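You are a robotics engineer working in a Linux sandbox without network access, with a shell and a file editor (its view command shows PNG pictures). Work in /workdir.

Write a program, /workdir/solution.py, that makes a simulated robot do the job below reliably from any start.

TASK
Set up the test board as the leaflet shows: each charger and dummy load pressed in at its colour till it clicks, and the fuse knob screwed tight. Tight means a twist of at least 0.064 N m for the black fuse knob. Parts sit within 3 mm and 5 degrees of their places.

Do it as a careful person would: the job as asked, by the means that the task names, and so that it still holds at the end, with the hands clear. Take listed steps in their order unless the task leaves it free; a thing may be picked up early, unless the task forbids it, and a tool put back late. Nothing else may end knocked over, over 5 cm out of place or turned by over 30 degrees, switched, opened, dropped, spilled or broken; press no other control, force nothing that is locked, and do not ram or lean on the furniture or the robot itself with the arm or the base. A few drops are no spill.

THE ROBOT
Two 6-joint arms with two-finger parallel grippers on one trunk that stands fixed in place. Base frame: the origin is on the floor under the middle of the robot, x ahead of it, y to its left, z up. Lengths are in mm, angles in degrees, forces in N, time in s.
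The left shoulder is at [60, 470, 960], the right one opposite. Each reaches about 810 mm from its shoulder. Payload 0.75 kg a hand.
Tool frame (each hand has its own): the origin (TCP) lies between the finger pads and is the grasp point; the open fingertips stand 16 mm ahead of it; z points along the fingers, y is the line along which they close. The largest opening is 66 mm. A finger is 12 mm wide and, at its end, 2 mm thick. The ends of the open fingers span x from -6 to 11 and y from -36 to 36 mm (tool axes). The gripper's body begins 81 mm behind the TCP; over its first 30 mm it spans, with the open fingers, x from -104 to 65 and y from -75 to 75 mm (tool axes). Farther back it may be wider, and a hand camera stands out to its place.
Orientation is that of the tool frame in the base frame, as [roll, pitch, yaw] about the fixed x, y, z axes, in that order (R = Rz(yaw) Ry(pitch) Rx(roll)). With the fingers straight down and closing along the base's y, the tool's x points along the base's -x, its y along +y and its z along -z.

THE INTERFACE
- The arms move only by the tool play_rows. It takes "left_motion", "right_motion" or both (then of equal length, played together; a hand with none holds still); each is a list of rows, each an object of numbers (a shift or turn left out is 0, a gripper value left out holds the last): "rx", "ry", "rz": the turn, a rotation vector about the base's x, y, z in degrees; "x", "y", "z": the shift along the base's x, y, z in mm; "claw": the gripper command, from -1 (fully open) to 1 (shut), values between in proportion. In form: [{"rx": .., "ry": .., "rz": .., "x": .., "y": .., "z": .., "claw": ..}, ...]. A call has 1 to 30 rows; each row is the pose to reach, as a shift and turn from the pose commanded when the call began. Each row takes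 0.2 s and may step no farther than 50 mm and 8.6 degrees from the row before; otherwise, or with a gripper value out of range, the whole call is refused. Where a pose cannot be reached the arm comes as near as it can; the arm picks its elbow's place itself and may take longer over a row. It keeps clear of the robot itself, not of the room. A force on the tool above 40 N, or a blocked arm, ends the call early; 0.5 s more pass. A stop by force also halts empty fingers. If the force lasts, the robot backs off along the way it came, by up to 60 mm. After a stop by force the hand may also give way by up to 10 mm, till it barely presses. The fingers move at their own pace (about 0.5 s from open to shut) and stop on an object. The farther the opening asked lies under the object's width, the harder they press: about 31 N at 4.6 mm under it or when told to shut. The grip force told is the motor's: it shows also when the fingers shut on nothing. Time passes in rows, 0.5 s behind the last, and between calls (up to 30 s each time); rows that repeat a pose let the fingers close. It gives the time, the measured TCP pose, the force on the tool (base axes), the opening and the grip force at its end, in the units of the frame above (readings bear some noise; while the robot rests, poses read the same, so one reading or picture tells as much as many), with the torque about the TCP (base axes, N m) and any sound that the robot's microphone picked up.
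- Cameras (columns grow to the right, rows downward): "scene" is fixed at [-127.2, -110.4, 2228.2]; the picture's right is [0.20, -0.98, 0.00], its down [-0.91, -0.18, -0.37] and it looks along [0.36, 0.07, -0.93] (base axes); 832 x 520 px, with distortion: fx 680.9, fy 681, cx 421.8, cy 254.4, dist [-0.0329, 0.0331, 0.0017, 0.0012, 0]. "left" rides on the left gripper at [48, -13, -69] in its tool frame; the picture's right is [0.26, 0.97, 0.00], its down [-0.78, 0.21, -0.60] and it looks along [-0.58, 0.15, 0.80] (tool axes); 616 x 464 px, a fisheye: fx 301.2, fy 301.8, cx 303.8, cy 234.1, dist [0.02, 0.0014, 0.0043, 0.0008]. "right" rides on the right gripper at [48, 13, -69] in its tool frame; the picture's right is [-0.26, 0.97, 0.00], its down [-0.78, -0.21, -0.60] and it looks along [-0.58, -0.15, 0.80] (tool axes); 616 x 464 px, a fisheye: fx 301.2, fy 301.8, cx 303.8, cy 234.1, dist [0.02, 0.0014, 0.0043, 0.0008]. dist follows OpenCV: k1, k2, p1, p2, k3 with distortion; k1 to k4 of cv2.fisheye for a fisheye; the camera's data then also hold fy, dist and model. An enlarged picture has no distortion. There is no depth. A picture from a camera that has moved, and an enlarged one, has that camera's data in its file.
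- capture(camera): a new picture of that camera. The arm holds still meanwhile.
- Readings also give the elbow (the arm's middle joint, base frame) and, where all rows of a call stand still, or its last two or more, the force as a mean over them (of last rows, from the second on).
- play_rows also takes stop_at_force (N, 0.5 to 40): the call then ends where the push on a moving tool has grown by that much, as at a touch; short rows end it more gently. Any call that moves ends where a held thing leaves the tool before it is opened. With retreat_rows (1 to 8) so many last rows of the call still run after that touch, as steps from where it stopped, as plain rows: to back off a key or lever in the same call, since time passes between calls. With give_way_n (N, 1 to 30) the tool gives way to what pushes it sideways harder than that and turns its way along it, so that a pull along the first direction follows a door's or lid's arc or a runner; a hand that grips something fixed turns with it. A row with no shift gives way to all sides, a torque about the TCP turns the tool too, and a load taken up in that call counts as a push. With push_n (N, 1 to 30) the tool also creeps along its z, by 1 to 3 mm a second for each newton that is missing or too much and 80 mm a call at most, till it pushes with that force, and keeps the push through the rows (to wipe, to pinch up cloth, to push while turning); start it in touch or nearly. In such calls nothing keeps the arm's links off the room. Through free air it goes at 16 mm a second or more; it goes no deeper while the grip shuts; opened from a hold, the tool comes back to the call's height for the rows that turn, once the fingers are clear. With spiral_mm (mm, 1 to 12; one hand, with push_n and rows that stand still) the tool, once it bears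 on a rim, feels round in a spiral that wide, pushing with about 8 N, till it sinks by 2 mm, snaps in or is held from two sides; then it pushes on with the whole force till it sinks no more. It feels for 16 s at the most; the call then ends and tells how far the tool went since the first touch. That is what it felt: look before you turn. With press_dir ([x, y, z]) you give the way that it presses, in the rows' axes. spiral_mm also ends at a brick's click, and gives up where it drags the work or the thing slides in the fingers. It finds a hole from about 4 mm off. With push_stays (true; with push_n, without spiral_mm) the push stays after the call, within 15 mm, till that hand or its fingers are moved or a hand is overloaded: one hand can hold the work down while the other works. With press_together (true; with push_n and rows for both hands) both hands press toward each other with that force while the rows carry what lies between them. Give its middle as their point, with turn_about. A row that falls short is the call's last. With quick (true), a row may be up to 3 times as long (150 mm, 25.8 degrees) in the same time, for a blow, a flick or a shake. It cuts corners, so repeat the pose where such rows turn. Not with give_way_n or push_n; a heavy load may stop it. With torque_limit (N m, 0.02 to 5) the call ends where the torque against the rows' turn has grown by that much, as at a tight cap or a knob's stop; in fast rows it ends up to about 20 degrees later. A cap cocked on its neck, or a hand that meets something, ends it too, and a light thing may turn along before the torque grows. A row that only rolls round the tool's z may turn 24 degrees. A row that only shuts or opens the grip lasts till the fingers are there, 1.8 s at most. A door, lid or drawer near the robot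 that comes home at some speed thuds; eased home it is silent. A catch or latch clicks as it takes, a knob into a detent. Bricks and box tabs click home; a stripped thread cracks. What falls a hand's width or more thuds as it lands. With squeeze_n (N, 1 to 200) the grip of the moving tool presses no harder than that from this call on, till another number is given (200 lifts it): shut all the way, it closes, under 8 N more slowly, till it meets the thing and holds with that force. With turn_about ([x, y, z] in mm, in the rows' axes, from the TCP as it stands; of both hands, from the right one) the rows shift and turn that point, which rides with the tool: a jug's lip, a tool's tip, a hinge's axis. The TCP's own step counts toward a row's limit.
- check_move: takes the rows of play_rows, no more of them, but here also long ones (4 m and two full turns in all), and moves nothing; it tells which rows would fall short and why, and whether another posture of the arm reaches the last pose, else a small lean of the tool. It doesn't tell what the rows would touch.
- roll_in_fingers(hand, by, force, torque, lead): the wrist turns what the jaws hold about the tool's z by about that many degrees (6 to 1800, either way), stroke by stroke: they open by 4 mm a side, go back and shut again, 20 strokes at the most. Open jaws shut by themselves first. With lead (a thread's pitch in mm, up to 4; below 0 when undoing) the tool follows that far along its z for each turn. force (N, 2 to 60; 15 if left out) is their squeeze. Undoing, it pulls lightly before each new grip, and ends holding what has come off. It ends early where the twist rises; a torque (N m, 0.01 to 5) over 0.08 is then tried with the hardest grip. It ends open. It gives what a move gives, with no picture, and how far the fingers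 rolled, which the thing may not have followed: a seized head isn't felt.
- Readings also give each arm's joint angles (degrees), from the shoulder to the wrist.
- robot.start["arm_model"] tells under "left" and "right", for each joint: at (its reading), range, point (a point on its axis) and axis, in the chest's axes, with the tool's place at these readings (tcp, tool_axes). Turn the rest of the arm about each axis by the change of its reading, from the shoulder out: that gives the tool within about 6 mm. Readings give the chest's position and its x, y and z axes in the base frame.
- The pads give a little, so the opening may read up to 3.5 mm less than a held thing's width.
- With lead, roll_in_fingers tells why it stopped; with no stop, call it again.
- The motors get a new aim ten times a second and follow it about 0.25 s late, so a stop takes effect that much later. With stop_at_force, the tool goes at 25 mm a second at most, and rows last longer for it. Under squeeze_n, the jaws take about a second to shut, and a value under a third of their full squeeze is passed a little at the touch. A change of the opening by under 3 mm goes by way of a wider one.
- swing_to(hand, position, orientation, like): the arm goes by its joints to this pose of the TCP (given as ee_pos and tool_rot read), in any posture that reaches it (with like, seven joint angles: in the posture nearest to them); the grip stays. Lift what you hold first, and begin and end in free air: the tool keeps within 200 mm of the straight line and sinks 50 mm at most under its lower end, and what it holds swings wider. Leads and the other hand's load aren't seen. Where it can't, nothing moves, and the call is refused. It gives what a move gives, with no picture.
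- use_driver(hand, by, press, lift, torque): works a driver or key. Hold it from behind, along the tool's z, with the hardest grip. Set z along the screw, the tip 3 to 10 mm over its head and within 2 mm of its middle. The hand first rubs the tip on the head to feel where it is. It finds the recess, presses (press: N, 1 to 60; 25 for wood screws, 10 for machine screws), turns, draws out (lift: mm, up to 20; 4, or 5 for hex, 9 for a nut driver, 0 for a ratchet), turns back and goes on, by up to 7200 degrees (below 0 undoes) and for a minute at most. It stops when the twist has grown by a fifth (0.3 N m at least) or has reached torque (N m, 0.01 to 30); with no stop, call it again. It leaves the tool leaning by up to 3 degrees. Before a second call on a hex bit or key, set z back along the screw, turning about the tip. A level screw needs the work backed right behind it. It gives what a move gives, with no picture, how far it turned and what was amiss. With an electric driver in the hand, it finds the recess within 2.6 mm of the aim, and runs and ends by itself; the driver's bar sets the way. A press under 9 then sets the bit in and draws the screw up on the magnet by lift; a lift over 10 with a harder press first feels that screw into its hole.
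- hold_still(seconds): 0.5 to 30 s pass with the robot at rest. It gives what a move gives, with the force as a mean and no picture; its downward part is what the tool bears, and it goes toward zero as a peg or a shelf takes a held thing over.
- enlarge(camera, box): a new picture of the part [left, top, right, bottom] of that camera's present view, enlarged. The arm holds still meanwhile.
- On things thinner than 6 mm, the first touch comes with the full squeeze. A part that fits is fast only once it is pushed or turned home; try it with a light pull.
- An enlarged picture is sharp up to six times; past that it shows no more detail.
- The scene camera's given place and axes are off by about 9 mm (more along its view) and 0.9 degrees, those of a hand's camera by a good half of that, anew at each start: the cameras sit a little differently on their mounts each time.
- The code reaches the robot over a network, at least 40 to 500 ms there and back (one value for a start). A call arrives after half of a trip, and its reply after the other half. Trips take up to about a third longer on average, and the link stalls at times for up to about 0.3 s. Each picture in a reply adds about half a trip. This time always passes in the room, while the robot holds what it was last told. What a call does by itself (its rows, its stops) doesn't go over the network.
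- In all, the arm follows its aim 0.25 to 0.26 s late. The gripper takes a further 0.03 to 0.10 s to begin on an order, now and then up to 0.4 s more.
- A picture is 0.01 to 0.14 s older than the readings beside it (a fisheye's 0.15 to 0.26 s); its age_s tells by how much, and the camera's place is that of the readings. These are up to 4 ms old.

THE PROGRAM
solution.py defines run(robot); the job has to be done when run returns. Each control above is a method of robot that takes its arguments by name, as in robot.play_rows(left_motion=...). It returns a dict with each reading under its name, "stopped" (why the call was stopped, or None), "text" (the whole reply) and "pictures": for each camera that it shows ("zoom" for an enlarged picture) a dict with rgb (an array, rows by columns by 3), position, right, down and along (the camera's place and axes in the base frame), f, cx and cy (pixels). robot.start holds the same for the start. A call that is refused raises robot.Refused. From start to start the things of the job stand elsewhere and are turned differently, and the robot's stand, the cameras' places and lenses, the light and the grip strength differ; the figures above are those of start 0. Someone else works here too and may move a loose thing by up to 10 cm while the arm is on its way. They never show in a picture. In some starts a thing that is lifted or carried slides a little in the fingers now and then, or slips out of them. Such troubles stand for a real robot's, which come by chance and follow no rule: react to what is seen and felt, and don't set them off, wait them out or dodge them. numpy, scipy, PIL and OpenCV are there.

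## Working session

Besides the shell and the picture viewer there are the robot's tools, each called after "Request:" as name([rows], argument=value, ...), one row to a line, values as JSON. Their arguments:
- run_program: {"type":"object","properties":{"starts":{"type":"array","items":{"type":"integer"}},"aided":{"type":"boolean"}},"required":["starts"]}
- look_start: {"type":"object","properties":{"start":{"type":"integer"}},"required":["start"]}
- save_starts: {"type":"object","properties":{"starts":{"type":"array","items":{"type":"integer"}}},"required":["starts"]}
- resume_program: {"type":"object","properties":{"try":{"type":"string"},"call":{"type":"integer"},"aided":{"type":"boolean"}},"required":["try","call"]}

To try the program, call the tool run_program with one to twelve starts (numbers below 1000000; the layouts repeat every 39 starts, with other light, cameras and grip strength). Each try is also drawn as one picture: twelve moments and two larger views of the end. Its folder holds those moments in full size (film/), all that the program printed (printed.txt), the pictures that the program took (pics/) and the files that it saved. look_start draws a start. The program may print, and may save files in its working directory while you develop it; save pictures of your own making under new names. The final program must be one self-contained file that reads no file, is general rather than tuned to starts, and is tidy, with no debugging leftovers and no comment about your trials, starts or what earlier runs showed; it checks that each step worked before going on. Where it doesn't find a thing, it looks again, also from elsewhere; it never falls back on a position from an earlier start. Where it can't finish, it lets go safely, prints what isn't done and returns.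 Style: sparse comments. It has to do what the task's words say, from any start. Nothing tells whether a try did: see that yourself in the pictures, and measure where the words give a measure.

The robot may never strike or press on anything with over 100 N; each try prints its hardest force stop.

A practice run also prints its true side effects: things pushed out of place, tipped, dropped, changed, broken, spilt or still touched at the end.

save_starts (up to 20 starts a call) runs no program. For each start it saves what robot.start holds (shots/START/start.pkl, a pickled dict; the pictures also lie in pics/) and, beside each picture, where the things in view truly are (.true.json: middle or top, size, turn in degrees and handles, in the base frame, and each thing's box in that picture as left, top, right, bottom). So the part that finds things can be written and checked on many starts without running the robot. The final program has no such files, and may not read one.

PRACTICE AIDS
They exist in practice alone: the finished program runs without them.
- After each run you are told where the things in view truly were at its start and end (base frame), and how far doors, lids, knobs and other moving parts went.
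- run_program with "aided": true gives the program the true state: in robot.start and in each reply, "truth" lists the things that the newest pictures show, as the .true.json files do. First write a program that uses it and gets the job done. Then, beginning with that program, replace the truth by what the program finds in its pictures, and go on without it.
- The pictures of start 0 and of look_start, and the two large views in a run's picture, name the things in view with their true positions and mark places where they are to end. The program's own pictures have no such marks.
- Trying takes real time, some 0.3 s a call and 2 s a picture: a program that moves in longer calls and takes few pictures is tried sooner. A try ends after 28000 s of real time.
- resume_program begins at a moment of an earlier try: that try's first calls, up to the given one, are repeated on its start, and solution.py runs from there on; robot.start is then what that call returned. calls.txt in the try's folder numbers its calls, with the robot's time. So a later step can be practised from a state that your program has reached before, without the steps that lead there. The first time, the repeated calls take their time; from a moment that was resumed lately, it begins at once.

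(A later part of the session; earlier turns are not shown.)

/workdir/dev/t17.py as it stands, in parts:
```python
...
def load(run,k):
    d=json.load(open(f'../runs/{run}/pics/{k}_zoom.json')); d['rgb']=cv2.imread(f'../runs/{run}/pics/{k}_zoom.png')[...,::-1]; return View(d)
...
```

```bash
cd /workdir/dev; cat > t66.py <<'EOF'
import pickle,numpy as np,sys
np.set_printoptions(precision=2,suppress=True,linewidth=250,floatmode='fixed',sign=' ')
L=pickle.load(open(sys.argv[1]+'/log.pkl','rb')); b=np.array([-20,38,48,0,45,10.]); last=None
for l in L:
    if l['tag']!=last: print(l['tag'])
    last=l['tag']; print('  %.1f'%l['t'],'c',l['c']-b,'q',l['q']-b,'q-c',l['q']-l['c'])
EOF
python3 t66.py ../runs/034_start121
```

```text
plain
  4.5 c [-0.28 -1.07  0.85  0.65 -0.66 -0.04] q [ 0.02  1.42  0.72  0.51 -0.41  0.04] q-c [ 0.31  2.49 -0.13 -0.14  0.25  0.09]
  5.5 c [-0.28 -1.07  0.85  0.20 -1.17 -0.04] q [ 0.02  1.44  0.63 -0.13 -0.40  0.12] q-c [ 0.30  2.51 -0.22 -0.34  0.78  0.16]
  6.5 c [-0.28 -1.07  0.85 -0.14 -1.49 -0.04] q [-0.00  1.39  0.73  0.09 -1.10 -0.04] q-c [ 0.28  2.47 -0.12  0.23  0.40  0.00]
  7.4 c [-0.28 -1.07  0.85  0.03 -1.53 -0.04] q [-0.02  1.38  0.72  0.11 -1.07 -0.06] q-c [ 0.26  2.45 -0.13  0.07  0.46 -0.02]
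  8.4 c [-0.28 -1.07  0.85 -0.52 -0.41 -0.04] q [-0.03  1.14  1.05 -0.35 -0.21 -0.07] q-c [ 0.25  2.21  0.20  0.17  0.20 -0.02]
  9.3 c [-0.28 -1.07  0.85 -0.38 -0.27 -0.04] q [-0.03  1.08  1.18 -0.50 -0.27  0.04] q-c [ 0.25  2.16  0.33 -0.11  0.00  0.08]
  10.3 c [-0.28 -1.07  0.85  0.38 -0.70 -0.04] q [-0.06  1.09  1.12  0.43 -0.23 -0.05] q-c [ 0.23  2.16  0.27  0.05  0.47 -0.01]
  11.2 c [-0.28 -1.07  0.85  0.35 -0.53 -0.04] q [-0.07  1.07  1.09  0.44 -0.18 -0.07] q-c [ 0.21  2.14  0.24  0.09  0.34 -0.03]
  12.2 c [-0.28 -1.07  0.85  0.30 -0.79 -0.04] q [-0.07  1.08  1.03  0.55 -0.14 -0.22] q-c [ 0.21  2.15  0.18  0.25  0.65 -0.18]
  13.2 c [-0.28 -1.07  0.85 -0.02 -0.24 -0.04] q [-0.05  1.05  1.17 -0.08 -0.10 -0.10] q-c [ 0.24  2.13  0.32 -0.06  0.14 -0.05]
  14.1 c [-0.28 -1.07  0.85  0.84 -0.41 -0.04] q [-0.10  1.07  1.08  1.07  0.01 -0.27] q-c [ 0.18  2.14  0.23  0.23  0.41 -0.23]
  15.1 c [-0.28 -1.07  0.85  0.82 -1.55 -0.04] q [-0.12  1.03  1.12  0.63 -1.17 -0.01] q-c [ 0.16  2.10  0.27 -0.19  0.38  0.03]
  16.0 c [-0.28 -1.07  0.85  0.40 -0.35 -0.04] q [-0.10  1.09  0.98  0.69  0.07 -0.16] q-c [ 0.19  2.16  0.13  0.29  0.42 -0.12]
  17.0 c [-0.28 -1.07  0.85  0.35 -1.50 -0.04] q [-0.15  1.01  1.07  0.41 -1.03 -0.07] q-c [ 0.14  2.08  0.22  0.06  0.47 -0.03]
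  17.9 c [-0.28 -1.07  0.85  0.41 -0.53 -0.04] q [-0.13  0.90  1.61  0.33 -0.83 -0.03] q-c [ 0.15  1.97  0.76 -0.07 -0.30  0.02]
  18.9 c [-0.28 -1.07  0.85 -0.01 -1.30 -0.04] q [-0.13  0.87  1.61  0.07 -0.94 -0.02] q-c [ 0.15  1.95  0.76  0.08  0.36  0.03]
again
  19.9 c [-0.28 -1.07  0.85  0.65 -0.66 -0.04] q [-0.13  0.87  1.57  0.41 -0.59  0.02] q-c [ 0.15  1.95  0.72 -0.24  0.07  0.07]
  20.8 c [-0.28 -1.07  0.85  0.20 -1.17 -0.04] q [-0.16  0.87  1.40  0.30 -0.66 -0.11] q-c [ 0.12  1.94  0.55  0.10  0.51 -0.07]
  21.8 c [-0.28 -1.07  0.85 -0.14 -1.49 -0.04] q [-0.14  0.87  1.34  0.03 -0.85 -0.03] q-c [ 0.14  1.94  0.49  0.17  0.64  0.02]
  22.7 c [-0.28 -1.07  0.85  0.03 -1.53 -0.04] q [-0.14  0.87  1.28  0.03 -0.79 -0.03] q-c [ 0.14  1.94  0.43 -0.00  0.73  0.02]
  23.7 c [-0.28 -1.07  0.85 -0.52 -0.41 -0.04] q [-0.16  0.81  1.37 -0.33 -0.53 -0.02] q-c [ 0.13  1.89  0.52  0.19 -0.12  0.03]
  24.6 c [-0.28 -1.07  0.85 -0.38 -0.27 -0.04] q [-0.17  0.79  1.41 -0.19 -0.06 -0.03] q-c [ 0.11  1.86  0.56  0.19  0.21  0.01]
  25.6 c [-0.28 -1.07  0.85  0.38 -0.70 -0.04] q [-0.19  0.82  1.26  0.62 -0.03 -0.19] q-c [ 0.10  1.90  0.41  0.24  0.67 -0.15]
  26.5 c [-0.28 -1.07  0.85  0.35 -0.53 -0.04] q [-0.15  0.81  1.22  0.48  0.02  0.01] q-c [ 0.13  1.89  0.37  0.13  0.55  0.05]
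  27.5 c [-0.28 -1.07  0.85  0.30 -0.79 -0.04] q [-0.17  0.74  1.35  0.66 -0.16 -0.09] q-c [ 0.11  1.81  0.50  0.35  0.63 -0.05]
  28.5 c [-0.28 -1.07  0.85 -0.02 -0.24 -0.04] q [-0.18  0.77  1.73  0.65 -0.35 -0.19] q-c [ 0.10  1.84  0.88  0.67 -0.11 -0.15]
roll
  30.2 c [-0.28 -1.07  0.85  0.65 -0.66 -0.04] q [-0.20  0.65  1.93  0.96 -0.63 -0.10] q-c [ 0.08  1.73  1.08  0.31  0.02 -0.06]
  32.0 c [-0.28 -1.07  0.85  0.20 -1.17 -0.04] q [-0.18  0.66  1.66  0.17 -0.96  0.27] q-c [ 0.10  1.74  0.81 -0.03  0.21  0.31]
  33.8 c [-0.28 -1.07  0.85 -0.14 -1.49 -0.04] q [-0.22  0.62  1.33  0.06 -1.12 -0.06] q-c [ 0.07  1.69  0.48  0.20  0.38 -0.02]
  35.5 c [-0.28 -1.07  0.85  0.03 -1.53 -0.04] q [-0.21  0.55  1.45 -0.03 -1.18  0.14] q-c [ 0.08  1.62  0.60 -0.06  0.35  0.19]
  37.3 c [-0.28 -1.07  0.85 -0.52 -0.41 -0.04] q [-0.19  0.51  1.70 -0.26  0.14  0.04] q-c [ 0.09  1.58  0.85  0.25  0.55  0.08]
  39.0 c [-0.28 -1.07  0.85 -0.38 -0.27 -0.04] q [-0.22  0.45  1.76 -0.35 -0.40  0.26] q-c [ 0.06  1.52  0.91  0.03 -0.13  0.31]
  40.8 c [-0.28 -1.07  0.85  0.38 -0.70 -0.04] q [-0.20  0.58  1.27  0.60 -0.15  0.10] q-c [ 0.08  1.65  0.42  0.22  0.55  0.14]
  42.6 c [-0.28 -1.07  0.85  0.35 -0.53 -0.04] q [-0.23  0.52  1.39  0.71  0.01 -0.16] q-c [ 0.06  1.59  0.54  0.36  0.54 -0.12]
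  44.3 c [-0.28 -1.07  0.85  0.30 -0.79 -0.04] q [-0.22  0.40  1.69  0.35 -0.70 -0.16] q-c [ 0.06  1.47  0.84  0.05  0.09 -0.12]
  46.1 c [-0.28 -1.07  0.85 -0.02 -0.24 -0.04] q [-0.25  0.47  1.43  0.08  0.03  0.12] q-c [ 0.04  1.54  0.58  0.10  0.27  0.16]
  47.8 c [-0.28 -1.07  0.85  0.84 -0.41 -0.04] q [-0.23  0.51  1.31  0.46 -0.16  0.38] q-c [ 0.05  1.59  0.46 -0.38  0.25  0.43]
  49.6 c [-0.28 -1.07  0.85  0.82 -1.55 -0.04] q [-0.23  0.40  1.41  1.13 -1.10  0.07] q-c [ 0.06  1.48  0.56  0.32  0.45  0.11]
  51.5 c [-0.28 -1.07  0.85  0.40 -0.35 -0.04] q [-0.23  0.43  1.38  0.54  0.09  0.16] q-c [ 0.06  1.51  0.53  0.13  0.44  0.21]
  53.3 c [-0.28 -1.07  0.85  0.35 -1.50 -0.04] q [-0.22  0.40  1.38  0.21 -0.85  0.34] q-c [ 0.07  1.47  0.53 -0.15  0.65  0.39]
  55.1 c [-0.28 -1.07  0.85  0.41 -0.53 -0.04] q [-0.22  0.40  1.55  0.56 -0.67  0.09] q-c [ 0.06  1.47  0.70  0.16 -0.14  0.14]
  56.8 c [-0.28 -1.07  0.85 -0.01 -1.30 -0.04] q [-0.26  0.33  1.69 -0.17 -1.27  0.13] q-c [ 0.02  1.40  0.84 -0.16  0.04  0.17]
shoulder
  58.6 c [-0.28 -1.07  0.85  0.65 -0.66 -0.04] q [-0.25  0.34  1.60  0.67 -0.47  0.11] q-c [ 0.03  1.41  0.75  0.02  0.18  0.15]
  60.4 c [-0.28 -1.07  0.85  0.20 -1.17 -0.04] q [-0.24  0.38  0.88 -0.01 -0.55  0.09] q-c [ 0.04  1.46  0.03 -0.21  0.62  0.13]
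  62.1 c [-0.28 -1.07  0.85 -0.14 -1.49 -0.04] q [-0.22  0.29  1.40 -0.32 -1.32  0.18] q-c [ 0.07  1.36  0.55 -0.18  0.17  0.23]
  63.9 c [-0.28 -1.07  0.85  0.03 -1.53 -0.04] q [-0.20  0.28  1.56 -0.21 -1.32  0.29] q-c [ 0.08  1.36  0.71 -0.25  0.21  0.33]
  65.6 c [-0.28 -1.07  0.85 -0.52 -0.41 -0.04] q [-0.25  0.34  1.74 -0.37 -0.14  0.14] q-c [ 0.03  1.41  0.89  0.15  0.27  0.18]
  67.4 c [-0.28 -1.07  0.85 -0.38 -0.27 -0.04] q [-0.21  0.31  1.05 -0.43  0.48  0.19] q-c [ 0.08  1.39  0.20 -0.05  0.75  0.23]
  69.2 c [-0.28 -1.07  0.85  0.38 -0.70 -0.04] q [-0.22  0.43  0.79 -0.11 -0.08  0.18] q-c [ 0.06  1.50 -0.06 -0.49  0.62  0.22]
  70.9 c [-0.28 -1.07  0.85  0.35 -0.53 -0.04] q [-0.21  0.36  1.16  0.13 -0.23  0.19] q-c [ 0.08  1.43  0.31 -0.22  0.30  0.24]
  72.7 c [-0.28 -1.07  0.85  0.30 -0.79 -0.04] q [-0.21  0.32  1.22  0.11 -0.36  0.19] q-c [ 0.08  1.40  0.37 -0.20  0.43  0.23]
  74.4 c [-0.28 -1.07  0.85 -0.02 -0.24 -0.04] q [-0.20  0.28  1.30 -0.30 -0.19  0.24] q-c [ 0.09  1.35  0.45 -0.28  0.05  0.28]
  76.2 c [-0.28 -1.07  0.85  0.84 -0.41 -0.04] q [-0.20  0.36  1.28  0.51  0.15  0.25] q-c [ 0.09  1.44  0.43 -0.32  0.55  0.29]
  78.0 c [-0.28 -1.07  0.85  0.82 -1.55 -0.04] q [-0.22  0.28  1.48  0.65 -1.12  0.11] q-c [ 0.07  1.35  0.63 -0.16  0.42  0.16]
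  79.7 c [-0.28 -1.07  0.85  0.40 -0.35 -0.04] q [-0.20  0.30  1.84  0.43 -0.41  0.15] q-c [ 0.08  1.37  0.99  0.03 -0.06  0.19]
  81.5 c [-0.28 -1.07  0.85  0.35 -1.50 -0.04] q [-0.23  0.32  1.36  0.27 -0.84  0.13] q-c [ 0.05  1.40  0.51 -0.08  0.67  0.18]
  83.2 c [-0.28 -1.07  0.85  0.41 -0.53 -0.04] q [-0.21  0.31  1.23  0.17  0.06  0.16] q-c [ 0.08  1.38  0.38 -0.24  0.58  0.20]
  85.0 c [-0.28 -1.07  0.85 -0.01 -1.30 -0.04] q [-0.20  0.32  1.54 -0.07 -1.36  0.19] q-c [ 0.08  1.39  0.69 -0.06 -0.05  0.23]
fine
  86.8 c [-0.28 -1.07  0.85  0.65 -0.66 -0.04] q [-0.19  0.34  1.42  0.21 -0.42  0.30] q-c [ 0.09  1.41  0.57 -0.44  0.24  0.34]
  88.5 c [-0.28 -1.07  0.85  0.20 -1.17 -0.04] q [-0.22  0.27  1.27  0.01 -0.64  0.13] q-c [ 0.07  1.35  0.42 -0.19  0.54  0.17]
  90.3 c [-0.28 -1.07  0.85 -0.14 -1.49 -0.04] q [-0.20  0.26  1.28 -0.27 -0.76  0.17] q-c [ 0.09  1.33  0.43 -0.13  0.73  0.22]
  92.1 c [-0.28 -1.07  0.85  0.03 -1.53 -0.04] q [-0.23  0.38  0.97 -0.04 -0.85  0.15] q-c [ 0.05  1.46  0.12 -0.08  0.68  0.19]
  93.8 c [-0.28 -1.07  0.85 -0.52 -0.41 -0.04] q [-0.20  0.32  1.06 -0.47  0.47  0.16] q-c [ 0.08  1.40  0.21  0.04  0.88  0.20]
  95.6 c [-0.28 -1.07  0.85 -0.38 -0.27 -0.04] q [-0.20  0.29  1.11 -0.50  0.36  0.16] q-c [ 0.08  1.37  0.26 -0.12  0.63  0.20]
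  97.3 c [-0.28 -1.07  0.85  0.38 -0.70 -0.04] q [-0.21  0.38  0.84  0.37  0.10  0.17] q-c [ 0.07  1.45 -0.01 -0.01  0.80  0.22]
  99.1 c [-0.28 -1.07  0.85  0.35 -0.53 -0.04] q [-0.22  0.29  1.06  0.33 -0.22  0.16] q-c [ 0.07  1.36  0.21 -0.02  0.31  0.21]
  100.9 c [-0.28 -1.07  0.85  0.30 -0.79 -0.04] q [-0.22  0.29  1.06  0.33 -0.22  0.16] q-c [ 0.07  1.36  0.21  0.02  0.57  0.21]
  102.6 c [-0.28 -1.07  0.85 -0.02 -0.24 -0.04] q [-0.22  0.41  0.92  0.06 -0.22  0.13] q-c [ 0.06  1.48  0.07  0.08  0.02  0.17]
  104.4 c [-0.28 -1.07  0.85  0.84 -0.41 -0.04] q [-0.26  0.28  1.37  0.66  0.04  0.01] q-c [ 0.02  1.36  0.52 -0.17  0.45  0.05]
  106.2 c [-0.28 -1.07  0.85  0.82 -1.55 -0.04] q [-0.20  0.37  1.28  0.63 -1.46  0.25] q-c [ 0.08  1.45  0.43 -0.18  0.09  0.30]
  107.9 c [-0.28 -1.07  0.85  0.40 -0.35 -0.04] q [-0.24  0.33  1.22  0.51  0.38  0.11] q-c [ 0.05  1.40  0.37  0.11  0.73  0.16]
  109.7 c [-0.28 -1.07  0.85  0.35 -1.50 -0.04] q [-0.21  0.35  1.16  0.23 -0.77  0.16] q-c [ 0.07  1.42  0.31 -0.13  0.73  0.20]
  111.4 c [-0.28 -1.07  0.85  0.41 -0.53 -0.04] q [-0.19  0.34  1.17  0.17 -0.03  0.21] q-c [ 0.09  1.41  0.32 -0.24  0.50  0.26]
  113.2 c [-0.28 -1.07  0.85 -0.01 -1.30 -0.04] q [-0.21  0.33  0.79 -0.12  0.02  0.19] q-c [ 0.07  1.40 -0.06 -0.11  1.32  0.24]
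hold
  115.0 c [-0.28 -1.07  0.85  0.65 -0.66 -0.04] q [-0.20  0.31  0.84  0.36 -0.15  0.27] q-c [ 0.08  1.39 -0.01 -0.30  0.51  0.31]
  116.7 c [-0.28 -1.07  0.85  0.20 -1.17 -0.04] q [-0.22  0.31  0.85  0.22 -0.62  0.18] q-c [ 0.06  1.38 -0.00  0.02  0.55  0.23]
  118.5 c [-0.28 -1.07  0.85 -0.14 -1.49 -0.04] q [-0.21  0.30  0.94 -0.41 -0.93  0.10] q-c [ 0.07  1.37  0.09 -0.27  0.56  0.14]
  120.2 c [-0.28 -1.07  0.85  0.03 -1.53 -0.04] q [-0.23  0.32  0.89 -0.13 -0.76  0.06] q-c [ 0.05  1.39  0.04 -0.16  0.76  0.10]
  122.0 c [-0.28 -1.07  0.85 -0.52 -0.41 -0.04] q [-0.20  0.32  0.91 -0.43 -0.10  0.14] q-c [ 0.08  1.39  0.06  0.08  0.31  0.18]
  123.8 c [-0.28 -1.07  0.85 -0.38 -0.27 -0.04] q [-0.22  0.27  1.26 -0.40 -0.19  0.08] q-c [ 0.07  1.34  0.41 -0.02  0.08  0.12]
  125.5 c [-0.28 -1.07  0.85  0.38 -0.70 -0.04] q [-0.20  0.30  1.21  0.11 -0.12  0.16] q-c [ 0.08  1.38  0.36 -0.27  0.58  0.21]
  127.3 c [-0.28 -1.07  0.85  0.35 -0.53 -0.04] q [-0.20  0.30  1.29  0.11 -0.20  0.16] q-c [ 0.08  1.37  0.44 -0.23  0.33  0.21]
  129.1 c [-0.28 -1.07  0.85  0.30 -0.79 -0.04] q [-0.19  0.23  1.45  0.08 -0.38  0.17] q-c [ 0.09  1.30  0.60 -0.22  0.41  0.21]
  130.8 c [-0.28 -1.07  0.85 -0.02 -0.24 -0.04] q [-0.23  0.37  1.12 -0.06  0.29  0.05] q-c [ 0.06  1.44  0.27 -0.04  0.53  0.10]
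swing
  131.6 c [-0.28 -1.07  0.85  0.65 -0.66 -0.04] q [-0.21  0.30  1.21  0.27 -0.13  0.05] q-c [ 0.07  1.37  0.36 -0.38  0.53  0.09]
  132.4 c [-0.28 -1.07  0.85  0.20 -1.17 -0.04] q [-0.18  0.26  1.46  0.20 -1.09  0.24] q-c [ 0.10  1.33  0.61  0.00  0.08  0.28]
  133.2 c [-0.28 -1.07  0.85 -0.14 -1.49 -0.04] q [-0.19  0.30  1.41  0.10 -1.35  0.18] q-c [ 0.09  1.37  0.56  0.24  0.14  0.22]
  133.9 c [-0.28 -1.07  0.85  0.03 -1.53 -0.04] q [-0.20  0.31  1.39  0.11 -1.34  0.16] q-c [ 0.08  1.38  0.54  0.08  0.19  0.21]
  134.7 c [-0.28 -1.07  0.85 -0.52 -0.41 -0.04] q [-0.22  0.18  1.66 -0.31 -0.12  0.08] q-c [ 0.06  1.26  0.81  0.21  0.29  0.12]
  135.4 c [-0.28 -1.07  0.85 -0.38 -0.27 -0.04] q [-0.25  0.24  1.44 -0.34 -0.04 -0.00] q-c [ 0.04  1.32  0.59  0.05  0.23  0.04]
  136.2 c [-0.28 -1.07  0.85  0.38 -0.70 -0.04] q [-0.19  0.24  1.36 -0.12 -0.36  0.23] q-c [ 0.09  1.31  0.51 -0.50  0.34  0.27]
  137.0 c [-0.28 -1.07  0.85  0.35 -0.53 -0.04] q [-0.22  0.19  1.50  0.34 -0.34  0.12] q-c [ 0.07  1.26  0.65 -0.01  0.18  0.17]
  137.7 c [-0.28 -1.07  0.85  0.30 -0.79 -0.04] q [-0.19  0.24  1.41  0.04 -0.55  0.16] q-c [ 0.09  1.31  0.56 -0.27  0.24  0.21]
  138.5 c [-0.28 -1.07  0.85 -0.02 -0.24 -0.04] q [-0.21  0.20  1.63 -0.16 -0.56  0.11] q-c [ 0.07  1.27  0.78 -0.14 -0.31  0.16]
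  139.3 c [-0.28 -1.07  0.85  0.84 -0.41 -0.04] q [-0.22  0.23  1.52  0.41 -0.33  0.16] q-c [ 0.06  1.30  0.67 -0.43  0.08  0.20]
  140.1 c [-0.28 -1.07  0.85  0.82 -1.55 -0.04] q [-0.23  0.24  1.49  0.86 -1.24  0.07] q-c [ 0.05  1.31  0.64  0.04  0.30  0.11]
  140.8 c [-0.28 -1.07  0.85  0.40 -0.35 -0.04] q [-0.22  0.21  1.53  0.63 -0.17  0.11] q-c [ 0.06  1.29  0.68  0.23  0.18  0.16]
  141.6 c [-0.28 -1.07  0.85  0.35 -1.50 -0.04] q [-0.19  0.25  1.46  0.31 -0.69  0.24] q-c [ 0.09  1.32  0.61 -0.04  0.81  0.28]
  142.4 c [-0.28 -1.07  0.85  0.41 -0.53 -0.04] q [-0.23  0.20  1.51  0.09 -0.51  0.12] q-c [ 0.06  1.27  0.66 -0.31  0.02  0.16]
  143.2 c [-0.28 -1.07  0.85 -0.01 -1.30 -0.04] q [-0.25  0.25  1.42  0.18 -1.09  0.06] q-c [ 0.04  1.32  0.57  0.19  0.21  0.11]
ramp4
  144.1 c [-0.28 -1.07  0.85  0.14 -1.85 -0.04] q [-0.19  0.21  1.52 -0.25 -2.02  0.23] q-c [ 0.09  1.28  0.67 -0.39 -0.17  0.28]
  144.9 c [-0.28 -1.07  0.85  0.14 -1.73 -0.04] q [-0.22  0.23  1.45  0.06 -1.72  0.18] q-c [ 0.07  1.30  0.60 -0.08  0.01  0.22]
  145.6 c [-0.28 -1.07  0.85  0.14 -1.61 -0.04] q [-0.22  0.23  1.45  0.06 -1.72  0.18] q-c [ 0.07  1.30  0.60 -0.08 -0.11  0.22]
  146.4 c [-0.28 -1.07  0.85  0.14 -1.49 -0.04] q [-0.24  0.21  1.50  0.24 -1.77  0.03] q-c [ 0.04  1.28  0.65  0.09 -0.28  0.08]
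  147.2 c [-0.28 -1.07  0.85  0.14 -1.37 -0.04] q [-0.25  0.18  1.55  0.20 -1.06  0.06] q-c [ 0.04  1.25  0.70  0.06  0.31  0.11]
  147.9 c [-0.28 -1.07  0.85  0.14 -1.25 -0.04] q [-0.24  0.21  1.47  0.20 -1.02  0.07] q-c [ 0.04  1.28  0.62  0.06  0.23  0.11]
  148.7 c [-0.28 -1.07  0.85  0.14 -1.13 -0.04] q [-0.24  0.21  1.45  0.20 -1.00  0.07] q-c [ 0.04  1.28  0.60  0.06  0.13  0.11]
  149.4 c [-0.28 -1.07  0.85  0.14 -1.01 -0.04] q [-0.25  0.18  1.52  0.20 -1.04  0.06] q-c [ 0.04  1.25  0.67  0.06 -0.03  0.11]
  150.2 c [-0.28 -1.07  0.85  0.14 -0.89 -0.04] q [-0.25  0.20  1.49 -0.01 -0.85  0.04] q-c [ 0.03  1.27  0.64 -0.16  0.04  0.08]
  150.9 c [-0.28 -1.07  0.85  0.14 -0.77 -0.04] q [-0.21  0.19  1.50 -0.23 -0.82  0.16] q-c [ 0.08  1.27  0.65 -0.38 -0.05  0.20]
  151.7 c [-0.28 -1.07  0.85  0.14 -0.65 -0.04] q [-0.23  0.20  1.49  0.09 -0.49  0.12] q-c [ 0.06  1.28  0.64 -0.05  0.16  0.16]
  152.4 c [-0.28 -1.07  0.85  0.14 -0.53 -0.04] q [-0.20  0.16  1.55  0.11 -0.53  0.19] q-c [ 0.08  1.23  0.70 -0.04  0.00  0.24]
  153.2 c [-0.28 -1.07  0.85  0.14 -0.41 -0.04] q [-0.20  0.16  1.57  0.11 -0.55  0.19] q-c [ 0.08  1.23  0.72 -0.04 -0.14  0.24]
  154.0 c [-0.28 -1.07  0.85  0.14 -0.29 -0.04] q [-0.20  0.21  1.48 -0.24 -0.11  0.23] q-c [ 0.08  1.28  0.63 -0.39  0.18  0.27]
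  154.7 c [-0.28 -1.07  0.85  0.14 -0.17 -0.04] q [-0.20  0.21  1.46 -0.24 -0.09  0.23] q-c [ 0.08  1.28  0.61 -0.39  0.08  0.27]
ramp3
  155.7 c [-0.28 -1.07  0.85 -0.86 -0.85 -0.04] q [-0.23  0.23  1.18 -1.09 -0.21  0.10] q-c [ 0.05  1.30  0.33 -0.23  0.64  0.14]
  156.6 c [-0.28 -1.07  0.85 -0.74 -0.85 -0.04] q [-0.19  0.14  1.36 -0.97 -0.65  0.19] q-c [ 0.10  1.21  0.51 -0.23  0.20  0.23]
  157.4 c [-0.28 -1.07  0.85 -0.62 -0.85 -0.04] q [-0.20  0.15  1.35 -0.80 -0.78  0.11] q-c [ 0.08  1.22  0.50 -0.18  0.07  0.15]
  158.1 c [-0.28 -1.07  0.85 -0.50 -0.85 -0.04] q [-0.20  0.15  1.35 -0.80 -0.78  0.11] q-c [ 0.08  1.22  0.50 -0.30  0.07  0.15]
  158.9 c [-0.28 -1.07  0.85 -0.38 -0.85 -0.04] q [-0.21  0.18  1.26 -0.52 -0.70  0.12] q-c [ 0.07  1.25  0.41 -0.14  0.15  0.16]
  159.7 c [-0.28 -1.07  0.85 -0.26 -0.85 -0.04] q [-0.20  0.14  1.35 -0.50 -0.77  0.18] q-c [ 0.08  1.22  0.50 -0.24  0.08  0.22]
  160.4 c [-0.28 -1.07  0.85 -0.14 -0.85 -0.04] q [-0.25  0.22  1.21 -0.29 -0.51 -0.03] q-c [ 0.03  1.30  0.36 -0.15  0.34  0.01]
  161.2 c [-0.28 -1.07  0.85 -0.02 -0.85 -0.04] q [-0.26  0.19  1.26 -0.29 -0.53 -0.04] q-c [ 0.03  1.27  0.41 -0.27  0.32  0.00]
  162.2 c [-0.28 -1.07  0.85  0.10 -0.85 -0.04] q [-0.23  0.10  1.43 -0.01 -0.59  0.06] q-c [ 0.05  1.17  0.58 -0.11  0.26  0.11]
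  163.0 c [-0.28 -1.07  0.85  0.22 -0.85 -0.04] q [-0.23  0.17  1.27 -0.00 -0.63  0.11] q-c [ 0.05  1.24  0.42 -0.23  0.22  0.15]
  163.7 c [-0.28 -1.07  0.85  0.34 -0.85 -0.04] q [-0.22  0.16  1.29 -0.01 -0.64  0.13] q-c [ 0.07  1.23  0.44 -0.36  0.21  0.17]
  164.5 c [-0.28 -1.07  0.85  0.46 -0.85 -0.04] q [-0.24  0.25  0.94  0.29 -0.14  0.09] q-c [ 0.05  1.32  0.09 -0.18  0.71  0.14]
  165.2 c [-0.28 -1.07  0.85  0.58 -0.85 -0.04] q [-0.23  0.24  0.94  0.28 -0.13  0.11] q-c [ 0.06  1.31  0.09 -0.31  0.72  0.15]
  166.0 c [-0.28 -1.07  0.85  0.70 -0.85 -0.04] q [-0.23  0.24  0.94  0.28 -0.13  0.11] q-c [ 0.06  1.31  0.09 -0.43  0.72  0.15]
  166.7 c [-0.28 -1.07  0.85  0.82 -0.85 -0.04] q [-0.23  0.24  0.91  0.28 -0.11  0.11] q-c [ 0.06  1.32  0.06 -0.55  0.74  0.15]
ramp5
  167.7 c [-0.28 -1.07  0.85  0.14 -0.85 -1.04] q [-0.21  0.20  1.13  0.10 -0.64 -1.00] q-c [ 0.07  1.27  0.28 -0.04  0.21  0.04]
  168.5 c [-0.28 -1.07  0.85  0.14 -0.85 -0.92] q [-0.23  0.20  1.17  0.27 -0.70 -1.14] q-c [ 0.05  1.28  0.32  0.12  0.15 -0.22]
  169.2 c [-0.28 -1.07  0.85  0.14 -0.85 -0.80] q [-0.23  0.24  1.06  0.32 -0.54 -1.09] q-c [ 0.05  1.32  0.21  0.17  0.31 -0.28]
  170.2 c [-0.28 -1.07  0.85  0.14 -0.85 -0.68] q [-0.21  0.20  1.80  0.20 -1.03 -0.96] q-c [ 0.07  1.27  0.95  0.06 -0.18 -0.28]
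  170.9 c [-0.28 -1.07  0.85  0.14 -0.85 -0.56] q [-0.24  0.19  1.76 -0.12 -0.76 -0.65] q-c [ 0.05  1.26  0.91 -0.26  0.09 -0.08]
  171.7 c [-0.28 -1.07  0.85  0.14 -0.85 -0.44] q [-0.25  0.11  1.93 -0.12 -0.94 -0.67] q-c [ 0.03  1.18  1.08 -0.26 -0.09 -0.23]
  172.4 c [-0.28 -1.07  0.85  0.14 -0.85 -0.32] q [-0.25  0.11  1.91 -0.12 -0.92 -0.67] q-c [ 0.03  1.18  1.06 -0.26 -0.07 -0.35]
  173.2 c [-0.28 -1.07  0.85  0.14 -0.85 -0.20] q [-0.24  0.19  1.41 -0.10 -0.30 -0.15] q-c [ 0.04  1.27  0.56 -0.24  0.55  0.05]
  174.0 c [-0.28 -1.07  0.85  0.14 -0.85 -0.08] q [-0.24  0.22  1.32 -0.10 -0.24 -0.15] q-c [ 0.05  1.30  0.47 -0.25  0.61 -0.07]
  174.7 c [-0.28 -1.07  0.85  0.14 -0.85  0.04] q [-0.21  0.22  1.30 -0.24 -0.22  0.03] q-c [ 0.07  1.30  0.45 -0.38  0.63 -0.00]
  175.5 c [-0.28 -1.07  0.85  0.14 -0.85  0.16] q [-0.24  0.14  1.48 -0.09 -0.43 -0.11] q-c [ 0.04  1.21  0.63 -0.23  0.42 -0.27]
  176.2 c [-0.28 -1.07  0.85  0.14 -0.85  0.28] q [-0.23  0.13  1.48 -0.10 -0.42 -0.10] q-c [ 0.05  1.21  0.63 -0.24  0.43 -0.37]
  177.0 c [-0.28 -1.07  0.85  0.14 -0.85  0.40] q [-0.24  0.21  1.28 -0.06 -0.09  0.39] q-c [ 0.05  1.29  0.43 -0.20  0.76 -0.00]
  177.8 c [-0.28 -1.07  0.85  0.14 -0.85  0.52] q [-0.23  0.14  1.41 -0.09 -0.25  0.40] q-c [ 0.05  1.22  0.56 -0.23  0.60 -0.12]
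  178.5 c [-0.28 -1.07  0.85  0.14 -0.85  0.64] q [-0.22  0.16  1.40 -0.10 -0.26  0.42] q-c [ 0.07  1.23  0.55 -0.25  0.59 -0.22]
```

```bash
cd /workdir/dev; ls; wc -l src/*; cat build.sh; cat src/c_arm.py
```

```text
base0.py
build.sh
cache_g0.npy
cache_g1.npy
cache_g10.npy
cache_g11.npy
cache_g12.npy
cache_g13.npy
cache_g14.npy
cache_g15.npy
cache_g16.npy
cache_g17.npy
cache_g18.npy
cache_g19.npy
cache_g2.npy
cache_g20.npy
cache_g21.npy
cache_g22.npy
cache_g23.npy
cache_g24.npy
cache_g25.npy
cache_g26.npy
cache_g27.npy
cache_g28.npy
cache_g29.npy
cache_g3.npy
cache_g30.npy
cache_g31.npy
cache_g32.npy
cache_g33.npy
cache_g34.npy
cache_g35.npy
cache_g36.npy
cache_g37.npy
cache_g38.npy
cache_g4.npy
cache_g5.npy
cache_g6.npy
cache_g7.npy
cache_g8.npy
cache_g9.npy
cal2.pkl
ds.py
e1.py
e10.py
e11.py
e12.py
e13.py
e14.py
e15.py
e16.py
e17.py
e2.py
e3.py
e30.py
e30a.py
e30j.py
e33.py
e4.py
e5.py
e6.py
e7.py
e8.py
e9.py
ed.py
kin0.py
lay.py
lib.py
m_all.sh
m_run.py
mock.py
o1.txt
o2.txt
oracle.py
out.sh
picsheet.py
prof.py
reach.py
show.py
sol_024.py
src
src_024
src_027
t1.py
t10.py
t11.py
t12.py
t13.py
t14.py
t15.py
t16.py
t17.py
t18.py
t19.py
t2.py
t20.py
t21.py
t22.py
t23.py
t24.py
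t25.py
t26.py
t27.py
t28.py
t29.py
t3.py
t30.py
t31.py
t32.py
t33.py
t34.py
t35.py
t36.py
t4.py
t40.py
t41.py
t42.py
t43.py
t44.py
t4b.py
t5.py
t50.py
t51.py
t52.py
t53.py
t54.py
t55.py
t6.py
t60.py
t61.py
t62.py
t63.py
t64.py
t65.py
t66.py
t7.py
t8.py
t9.py
top.py
viz.py
x_common.py
x_log.py
x_res.py
x_trace.py
    91 src/a_geom.py
   197 src/b_view.py
   306 src/c_arm.py
   129 src/d_board.py
   204 src/e_parts.py
   225 src/f_bench.py
   149 src/g_plan.py
   129 src/h_tow.py
   167 src/i_survey.py
   470 src/j_job.py
  2067 total
#!/bin/bash
# build.sh [experiment.py]
cd /workdir/dev; cat src/*.py $1 > ../solution.py; python3 -m py_compile ../solution.py && wc -l ../solution.py

# ---------------------------------------------------------------- arms

UPPER, FORE, HAND = np.array([60.0, 0, 300]), 300.0, 199.7
JOINT_LOW = np.array([-170, -95, 24, -160, 14, -168.0])
JOINT_HIGH = np.array([170, 69, 165, 160, 118, 168.0])
FRICTION = np.array([0.28, 0.6, 0.4, 0.16, 0.16, 0.2])      # lag of a moving joint, degrees
STIFFNESS = np.array([80, 200, 200, 60, 80, 17.0])          # N m per radian
PACE = np.array([0.21, 0.21, 0.21, 0.15, 0.15, 0.13])        # rows per degree
PARKED = np.array([0.0, -40, 122, 0, 98, 0])
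OPEN = 66.0
ZOOM_FIELD = np.array([255.0, 195])                         # how far from a picture's centre zooms reach
PAD = np.array([4.0, 0, 11])                                # middle of the pads' touch, in the tool's frame


def shoulder(side):
    return np.array([60.0, 470 * SIDES[side], 959.9])


def spin(axis, angle):
    """Rotation matrices about y (axis 1) or z (axis 2) for any array of angles."""
    angle = np.radians(angle)
    i, j = (2, 0) if axis == 1 else (0, 1)
    R = np.zeros(np.shape(angle) + (3, 3))
    R[..., axis, axis] = 1
    R[..., i, i] = R[..., j, j] = np.cos(angle)
    R[..., j, i], R[..., i, j] = np.sin(angle), -np.sin(angle)
    return R


def chain(side, q):
    """Elbow, wrist and tool pose for joint angles (last axis)."""
    q = np.moveaxis(np.asarray(q, float), -1, 0)
    waist = spin(2, q[0])
    elbow = shoulder(side) + waist @ spin(1, q[1]) @ UPPER
    fore = waist @ spin(1, q[1] + q[2])
    wrist = elbow + FORE * fore[..., 2]
    T = np.zeros(q.shape[1:] + (4, 4))
    T[..., :3, :3] = fore @ spin(2, q[3]) @ spin(1, q[4]) @ spin(2, q[5])
    T[..., :3, 3], T[..., 3, 3] = wrist + HAND * T[..., :3, 2], 1
    return elbow, wrist, T


def forward(side, q):
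    return chain(side, q)[2]


def inverse(side, T):
    """Joint angles (elbow up, wrist bent forward) for tool poses; a stretched elbow where out of reach."""
    w = T[..., :3, 3] - HAND * T[..., :3, 2] - shoulder(side)
    a, d, lean = norm(UPPER), norm(w), np.degrees(np.arctan2(UPPER[0], UPPER[2]))
    bend = np.arccos(np.clip((d ** 2 - a ** 2 - FORE ** 2) / (2 * a * FORE), -1, 1))
    upper = np.arctan2(norm(w[..., :2]), w[..., 2]) - np.arctan2(FORE * np.sin(bend), a + FORE * np.cos(bend))
    q = [heading(w), np.degrees(upper) - lean, np.degrees(bend) + lean]
    M = np.swapaxes(spin(2, q[0]) @ spin(1, q[1] + q[2]), -1, -2) @ T[..., :3, :3]
    q += [heading(M[..., :, 2]), np.degrees(np.arccos(np.clip(M[..., 2, 2], -1, 1))),
          np.degrees(np.arctan2(M[..., 2, 1], -M[..., 2, 0]))]
    return np.stack(q, -1)


def tool_axes(yaw, tilt=0.0, roll=0.0):
    """Fingers down, leaning by tilt toward the heading yaw, then rolled about their own axis."""
    return spin(2, yaw) @ spin(1, 180 - np.asarray(tilt, float)) @ spin(2, roll)


# Sections of a finger (z, then the extent in x and in y) and boxes around the rest of the hand, in the tool's frame.
FINGER = np.array([(16.5, -1, 11, 0, 2.5), (-33, -18, 18, 3, 20), (-48, -26, 30, 5, 27), (-81, -25, 26, 6, 29)])
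HAND_BOXES = [((-26, -79, -104), (26, 79, -77)), ((36, -28, -94), (70, 28, -62)), ((-109, -26, -151), (-30, 26, -104)),
              ((-40, -45, -170), (45, 45, -104)), ((-38, -38, -240), (38, 38, -170))]


def shell(low, high, step):
    """Points on the surface of a box."""
    points = np.array(list(itertools.product(*(np.linspace(a, b, int(np.ceil((b - a) / step)) + 1) for a, b in zip(low, high)))))
    return points[np.any(np.isclose(points, low) | np.isclose(points, high), 1)]


def finger_points():
    points = []
    for z in np.r_[16.5:-20:-4, -26:-82:-7.5]:
        x0, x1, y0, y1 = (np.interp(-z, -FINGER[:, 0], column) for column in FINGER.T[1:])
        points.append(np.insert(shell((x0, y0), (x1, y1), 6 if z > -20 else 13), 2, z, 1))
    return np.vstack(points)


FINGER_POINTS = finger_points()
BODY_POINTS = np.vstack([shell(low, high, 18 if high[2] > -80 else 28) for low, high in HAND_BOXES])


def hand_points(width):
    finger = FINGER_POINTS + Y * width / 2
    return np.vstack([finger, finger * (1, -1, 1), BODY_POINTS])


class Arm:
    """One arm, with what has been learned about its base, joint offsets, camera mount and friction."""

    def __init__(self, robot, side):
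        self.robot, self.side = robot, side
        self.offset, self.mount, self.stand = np.zeros(6), np.eye(4), np.eye(4)
        self.sag, self.friction = np.zeros(6), FRICTION.copy()
        self.white, self.clicks = None, 0
        self.part, self.held, self.span = None, None, 0.0
        self.read(robot.start)
        self.command = self.q.copy()
        self.lens = robot.start["pictures"][side]
        self.camera_place = inv(forward(side, self.q)) @ View(self.lens).T

    def read(self, reply):
        R = Rotation.from_euler("xyz", reply[self.side + "_tool_rot"], degrees=True).as_matrix()
        self.q = inverse(self.side, pose(reply[self.side + "_ee_pos"], R))
        self.force = np.array(reply[self.side + "_ft_force"])
        self.torque = np.array(reply[self.side + "_ft_torque"])
        self.width = reply[self.side + "_gripper_width"]

    def call(self, control, **arguments):
        try:
            reply = control(**arguments)
        except self.robot.Refused as refusal:
            raise Trouble("the robot refused: " + str(refusal)) from refusal
        if self.side + "_ee_pos" in reply:
            self.read(reply)
        heard = " ".join(row for row in reply["text"].splitlines() if row.startswith("heard"))
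        self.clicks += heard.count("snap") - heard.count("pop")
        return reply

    def tool_at(self, q):
        return self.stand @ forward(self.side, q + self.offset)

    @property
    def tool(self):
        return self.tool_at(self.q)

    @property
    def camera(self):
        return self.camera_place @ self.mount

    def joints(self, T):
        return inverse(self.side, inv(self.stand) @ T) - self.offset

    def jacobian(self, q, point):
        """Millimetres of a point that rides on the tool, and degrees of turn, per degree of each joint."""
        moves = self.tool_at(q + 1e-3 * np.eye(6)) @ inv(self.tool_at(q))
        return np.array([np.r_[apply(M, point) - point, rotvec(M[:3, :3])] for M in moves]).T / 1e-3

    def slack(self, T):
        """Roughly in degrees, how far tool poses keep from the limits of joints and reach, from the trunk and from the shelf."""
        q = self.joints(T)
        reach = norm(T[..., :3, 3] - HAND * T[..., :3, 2] - shoulder(self.side))
        elbow = SIDES[self.side] * norm(UPPER) * np.sin(np.radians(q[..., 1] + 11.3)) * np.sin(np.radians(q[..., 0]))
        limits = [np.minimum(q - JOINT_LOW, JOINT_HIGH - q).min(-1), (603 - reach) / 2, (T[..., 0, 3] - 240) / 2, (95 - elbow) / 3]
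        return np.min(limits, 0)

    def play(self, commands, width=None, **options):
        """Plays joint commands as rows, with one opening for all or one for each; returns why the robot stopped, if it did."""
        path, last = [], self.command
        for q, opening in zip(commands, np.broadcast_to(width, len(commands))):
            probes = forward(self.side, np.linspace(last, q, 5))
            rows = 4 * (np.array([gap(*probes[k:k + 2]) for k in range(4)]) / (46, 8)).max()
            rows = abs(q[5] - last[5]) / 22 if np.array_equal(q[:5], last[:5]) else max(rows, np.abs(q - last).max() / 9)
            path += [(step, opening) for step in np.linspace(last, q, int(rows) + 2)[1:]]
            last = q
        for k in range(0, len(path), 30):
            start, rows = forward(self.side, self.command), []
            for q, opening in path[k:k + 30]:
                T = forward(self.side, q)
                values = np.r_[T[:3, 3] - start[:3, 3], rotvec(T[:3, :3] @ start[:3, :3].T)]
                rows.append(dict(zip(("x", "y", "z", "rx", "ry", "rz"), values.round(4).tolist())))
                if opening is not None:
                    rows[-1]["claw"] = float(np.clip(1 - 2 * opening / OPEN, -1, 1))
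            stopped = self.call(self.robot.play_rows, **{self.side + "_motion": rows}, **options)["stopped"]
            self.command = self.q.copy() if stopped else q
            if stopped:
                if "now the measured" not in stopped:
                    self.anchor()
                return stopped
        return None

    def anchor(self):
        """Makes the robot's commanded pose a known one; only for free air."""
        T = forward(self.side, self.q)
        angles = Rotation.from_matrix(T[:3, :3]).as_euler("xyz", degrees=True)
        self.command = self.q.copy()
        self.call(self.robot.swing_to, hand=self.side, position=T[:3, 3].tolist(), orientation=angles.tolist())

    def lead(self, q, way=0):
        """How far the command must be ahead of joints that move that way; the shoulder's grows with its load."""
        out = norm((chain(self.side, q)[1] - shoulder(self.side))[:2]) / 400 - 1
        return self.sag + way * self.friction + np.array([0, 0.68, 0, 0, 0, 0]) * out * (0.55 * way - 1)

    def follow(self, path, learn=True, width=None, **options):
        """Moves along joint positions, leading each joint by its sag and friction."""
        commands, start, last, way = [], self.q, self.q, np.zeros(6)
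        for q in path:
            way = np.where(np.abs(q - last) > 0.02, np.sign(q - last), way)
            commands.append(q + self.lead(q, way))
            last = q
        stopped = self.play(commands + commands[-1:], width, **options)
        if learn and not stopped:
            error = np.clip(self.command - self.q - self.lead(self.q, way), -1, 1) * np.abs(way)
            if np.abs(self.q - start).max() > 4:
                self.sag = self.sag + 0.85 * error
            else:
                self.sag = self.sag + 0.35 * error
                self.friction = np.clip(self.friction + 0.35 * error * way, 0.5 * FRICTION, 1.7 * FRICTION)
        return stopped

    def straight(self, T, step=20.0, start=None):
        """Joint positions along the straight line to a pose."""
        start = self.tool if start is None else start
        distance, angle = gap(start, T)
        turn = rotvec(T[:3, :3] @ start[:3, :3].T)
        parts = np.linspace(0, 1, int(max(distance / step, angle / (0.3 * step))) + 2)[1:]
        return self.joints(np.array([pose(start[:3, 3] + t * (T[:3, 3] - start[:3, 3]), rot(t * turn) @ start[:3, :3])
                                     for t in parts]))

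    def move(self, T, step=20.0, **options):
        path = self.straight(T, step)
        if np.abs(np.diff(np.vstack([self.q, path]), axis=0)).max() > 40 or path[:, 2].min() < 13:
            raise Trouble("the arm cannot follow that line")
        self.go(path, **options)

    def lift(self, **options):
        """Raises the hand straight up, slowly at first."""
        self.go(self.joints(np.array([shifted(self.tool, Z * rise) for rise in (4, 9, 15, 22, 30, 42, 55)])), **options)

    def go(self, path, **options):
        stopped = self.follow(path, **options)
        if stopped:
            raise Trouble("the arm was stopped: " + stopped)

    def settle(self, T, point=PAD, within=(1.0, 1.5), angle=1.5, tries=8, glide=Z):
        """Corrects in small steps, each with few joints, till the tool's point is where the pose puts it.

        within gives the tolerances across the direction glide and in height."""
        weights = np.diag(1 / np.r_[within[0], within, [angle] * 3])
        weights[:2, 2] = -glide[:2] / glide[2] / within[0]
        for attempt in range(tries + 1):
            now = self.tool
            miss = weights @ np.r_[apply(T, point) - apply(now, point), rotvec(T[:3, :3] @ now[:3, :3].T)]
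            worst = max(norm(miss[:2]), abs(miss[2]), norm(miss[3:]))
            if worst < 1 + 0.06 * attempt or attempt == tries:
                return worst
            J = weights @ self.jacobian(self.q, apply(now, point))
            options = []
            for used in itertools.product((0, 1), repeat=6):
                step = np.linalg.lstsq(J * used, miss, rcond=None)[0]
                options.append((norm(miss - J @ step) ** 2 + 0.1 ** 2 * ((J * used) ** 2).sum(), step))
            self.go([self.q + min(options[1:], key=lambda option: option[0])[1]])

    def strain(self, force, point, q=None):
        """How far the joints' commands must lead for a point of the tool to push with that force."""
        slopes = self.jacobian(self.q if q is None else q, point)[:3]
        return np.degrees(np.degrees(slopes).T @ force / 1000 / STIFFNESS)

    def grip(self, width, **options):
        self.play([self.command] * 2, width, **options)

    def relax(self):
        """Takes the strain out of the joints, but for a light push down."""
        easy = self.q + self.lead(self.q) + self.strain(-Z * 3, apply(self.tool, PAD))
        self.play(list(np.linspace(self.command, easy, int(np.abs(easy - self.command).max() / 1.5) + 2)[1:]) + [easy] * 2)

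    def let_go(self, opening):
        self.relax()
        self.grip(opening)
        self.lift()

    def outline(self, width):
        """Points on the hand and on what it holds, in the tool's frame."""
        points = hand_points(width)
        return points if self.part is None else np.vstack([points, apply(self.held, self.part.kind.shell)])

    def mask_hand(self, view, tool, width, grow):
        for sign in (-1, 1):
            finger = (FINGER_POINTS + Y * width / 2) * (1, sign, 1)
            for piece in (finger[finger[:, 2] > -34], finger[finger[:, 2] < -33]):
                view.hide(apply(tool, piece), grow)

    def sight(self, tools, points, width=OPEN):
        """The share of the points that the camera would see from each of the tool poses."""
        view = View(self.lens, self.camera)
        self.mask_hand(view, np.eye(4), width, 3)
        if self.part is not None:
            view.hide(apply(self.held, self.part.kind.hull))
        pixels = view.project((points - tools[:, None, :3, 3]) @ tools[:, :3, :3])
        return (view.free(pixels) & np.all(np.abs(pixels - view.centre) < ZOOM_FIELD, -1)).mean(1)

    def look(self, points):
        """An enlarged picture around the points."""
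        whole = View(self.lens, self.tool @ self.camera)
        pixels = np.clip(whole.project(points), whole.centre - ZOOM_FIELD, whole.centre + ZOOM_FIELD)
        half = np.clip(np.ptp(pixels, axis=0).max() / 2, 50, ZOOM_FIELD)
        slack = ZOOM_FIELD - half
        middle = np.clip((pixels.min(0) + pixels.max(0)) / 2, whole.centre - slack, whole.centre + slack)
        box = [int(v) for v in np.r_[middle - half, middle + half]]
        view = View(self.call(self.robot.enlarge, camera=self.side, box=box)["pictures"]["zoom"], white=self.white)
        view.arm, view.q, view.width, view.told = self, self.q, self.width, inv(forward(self.side, self.q)) @ view.T
        self.place(view)
        return view

    def place(self, view):
        """Gives a view its camera's place as it is known now, and hides the fingers in it."""
        tool = self.tool_at(view.q)
        view.T, view.hidden = tool @ view.told @ self.mount, np.zeros_like(view.hidden)
        self.mask_hand(view, tool, view.width, 4)
```

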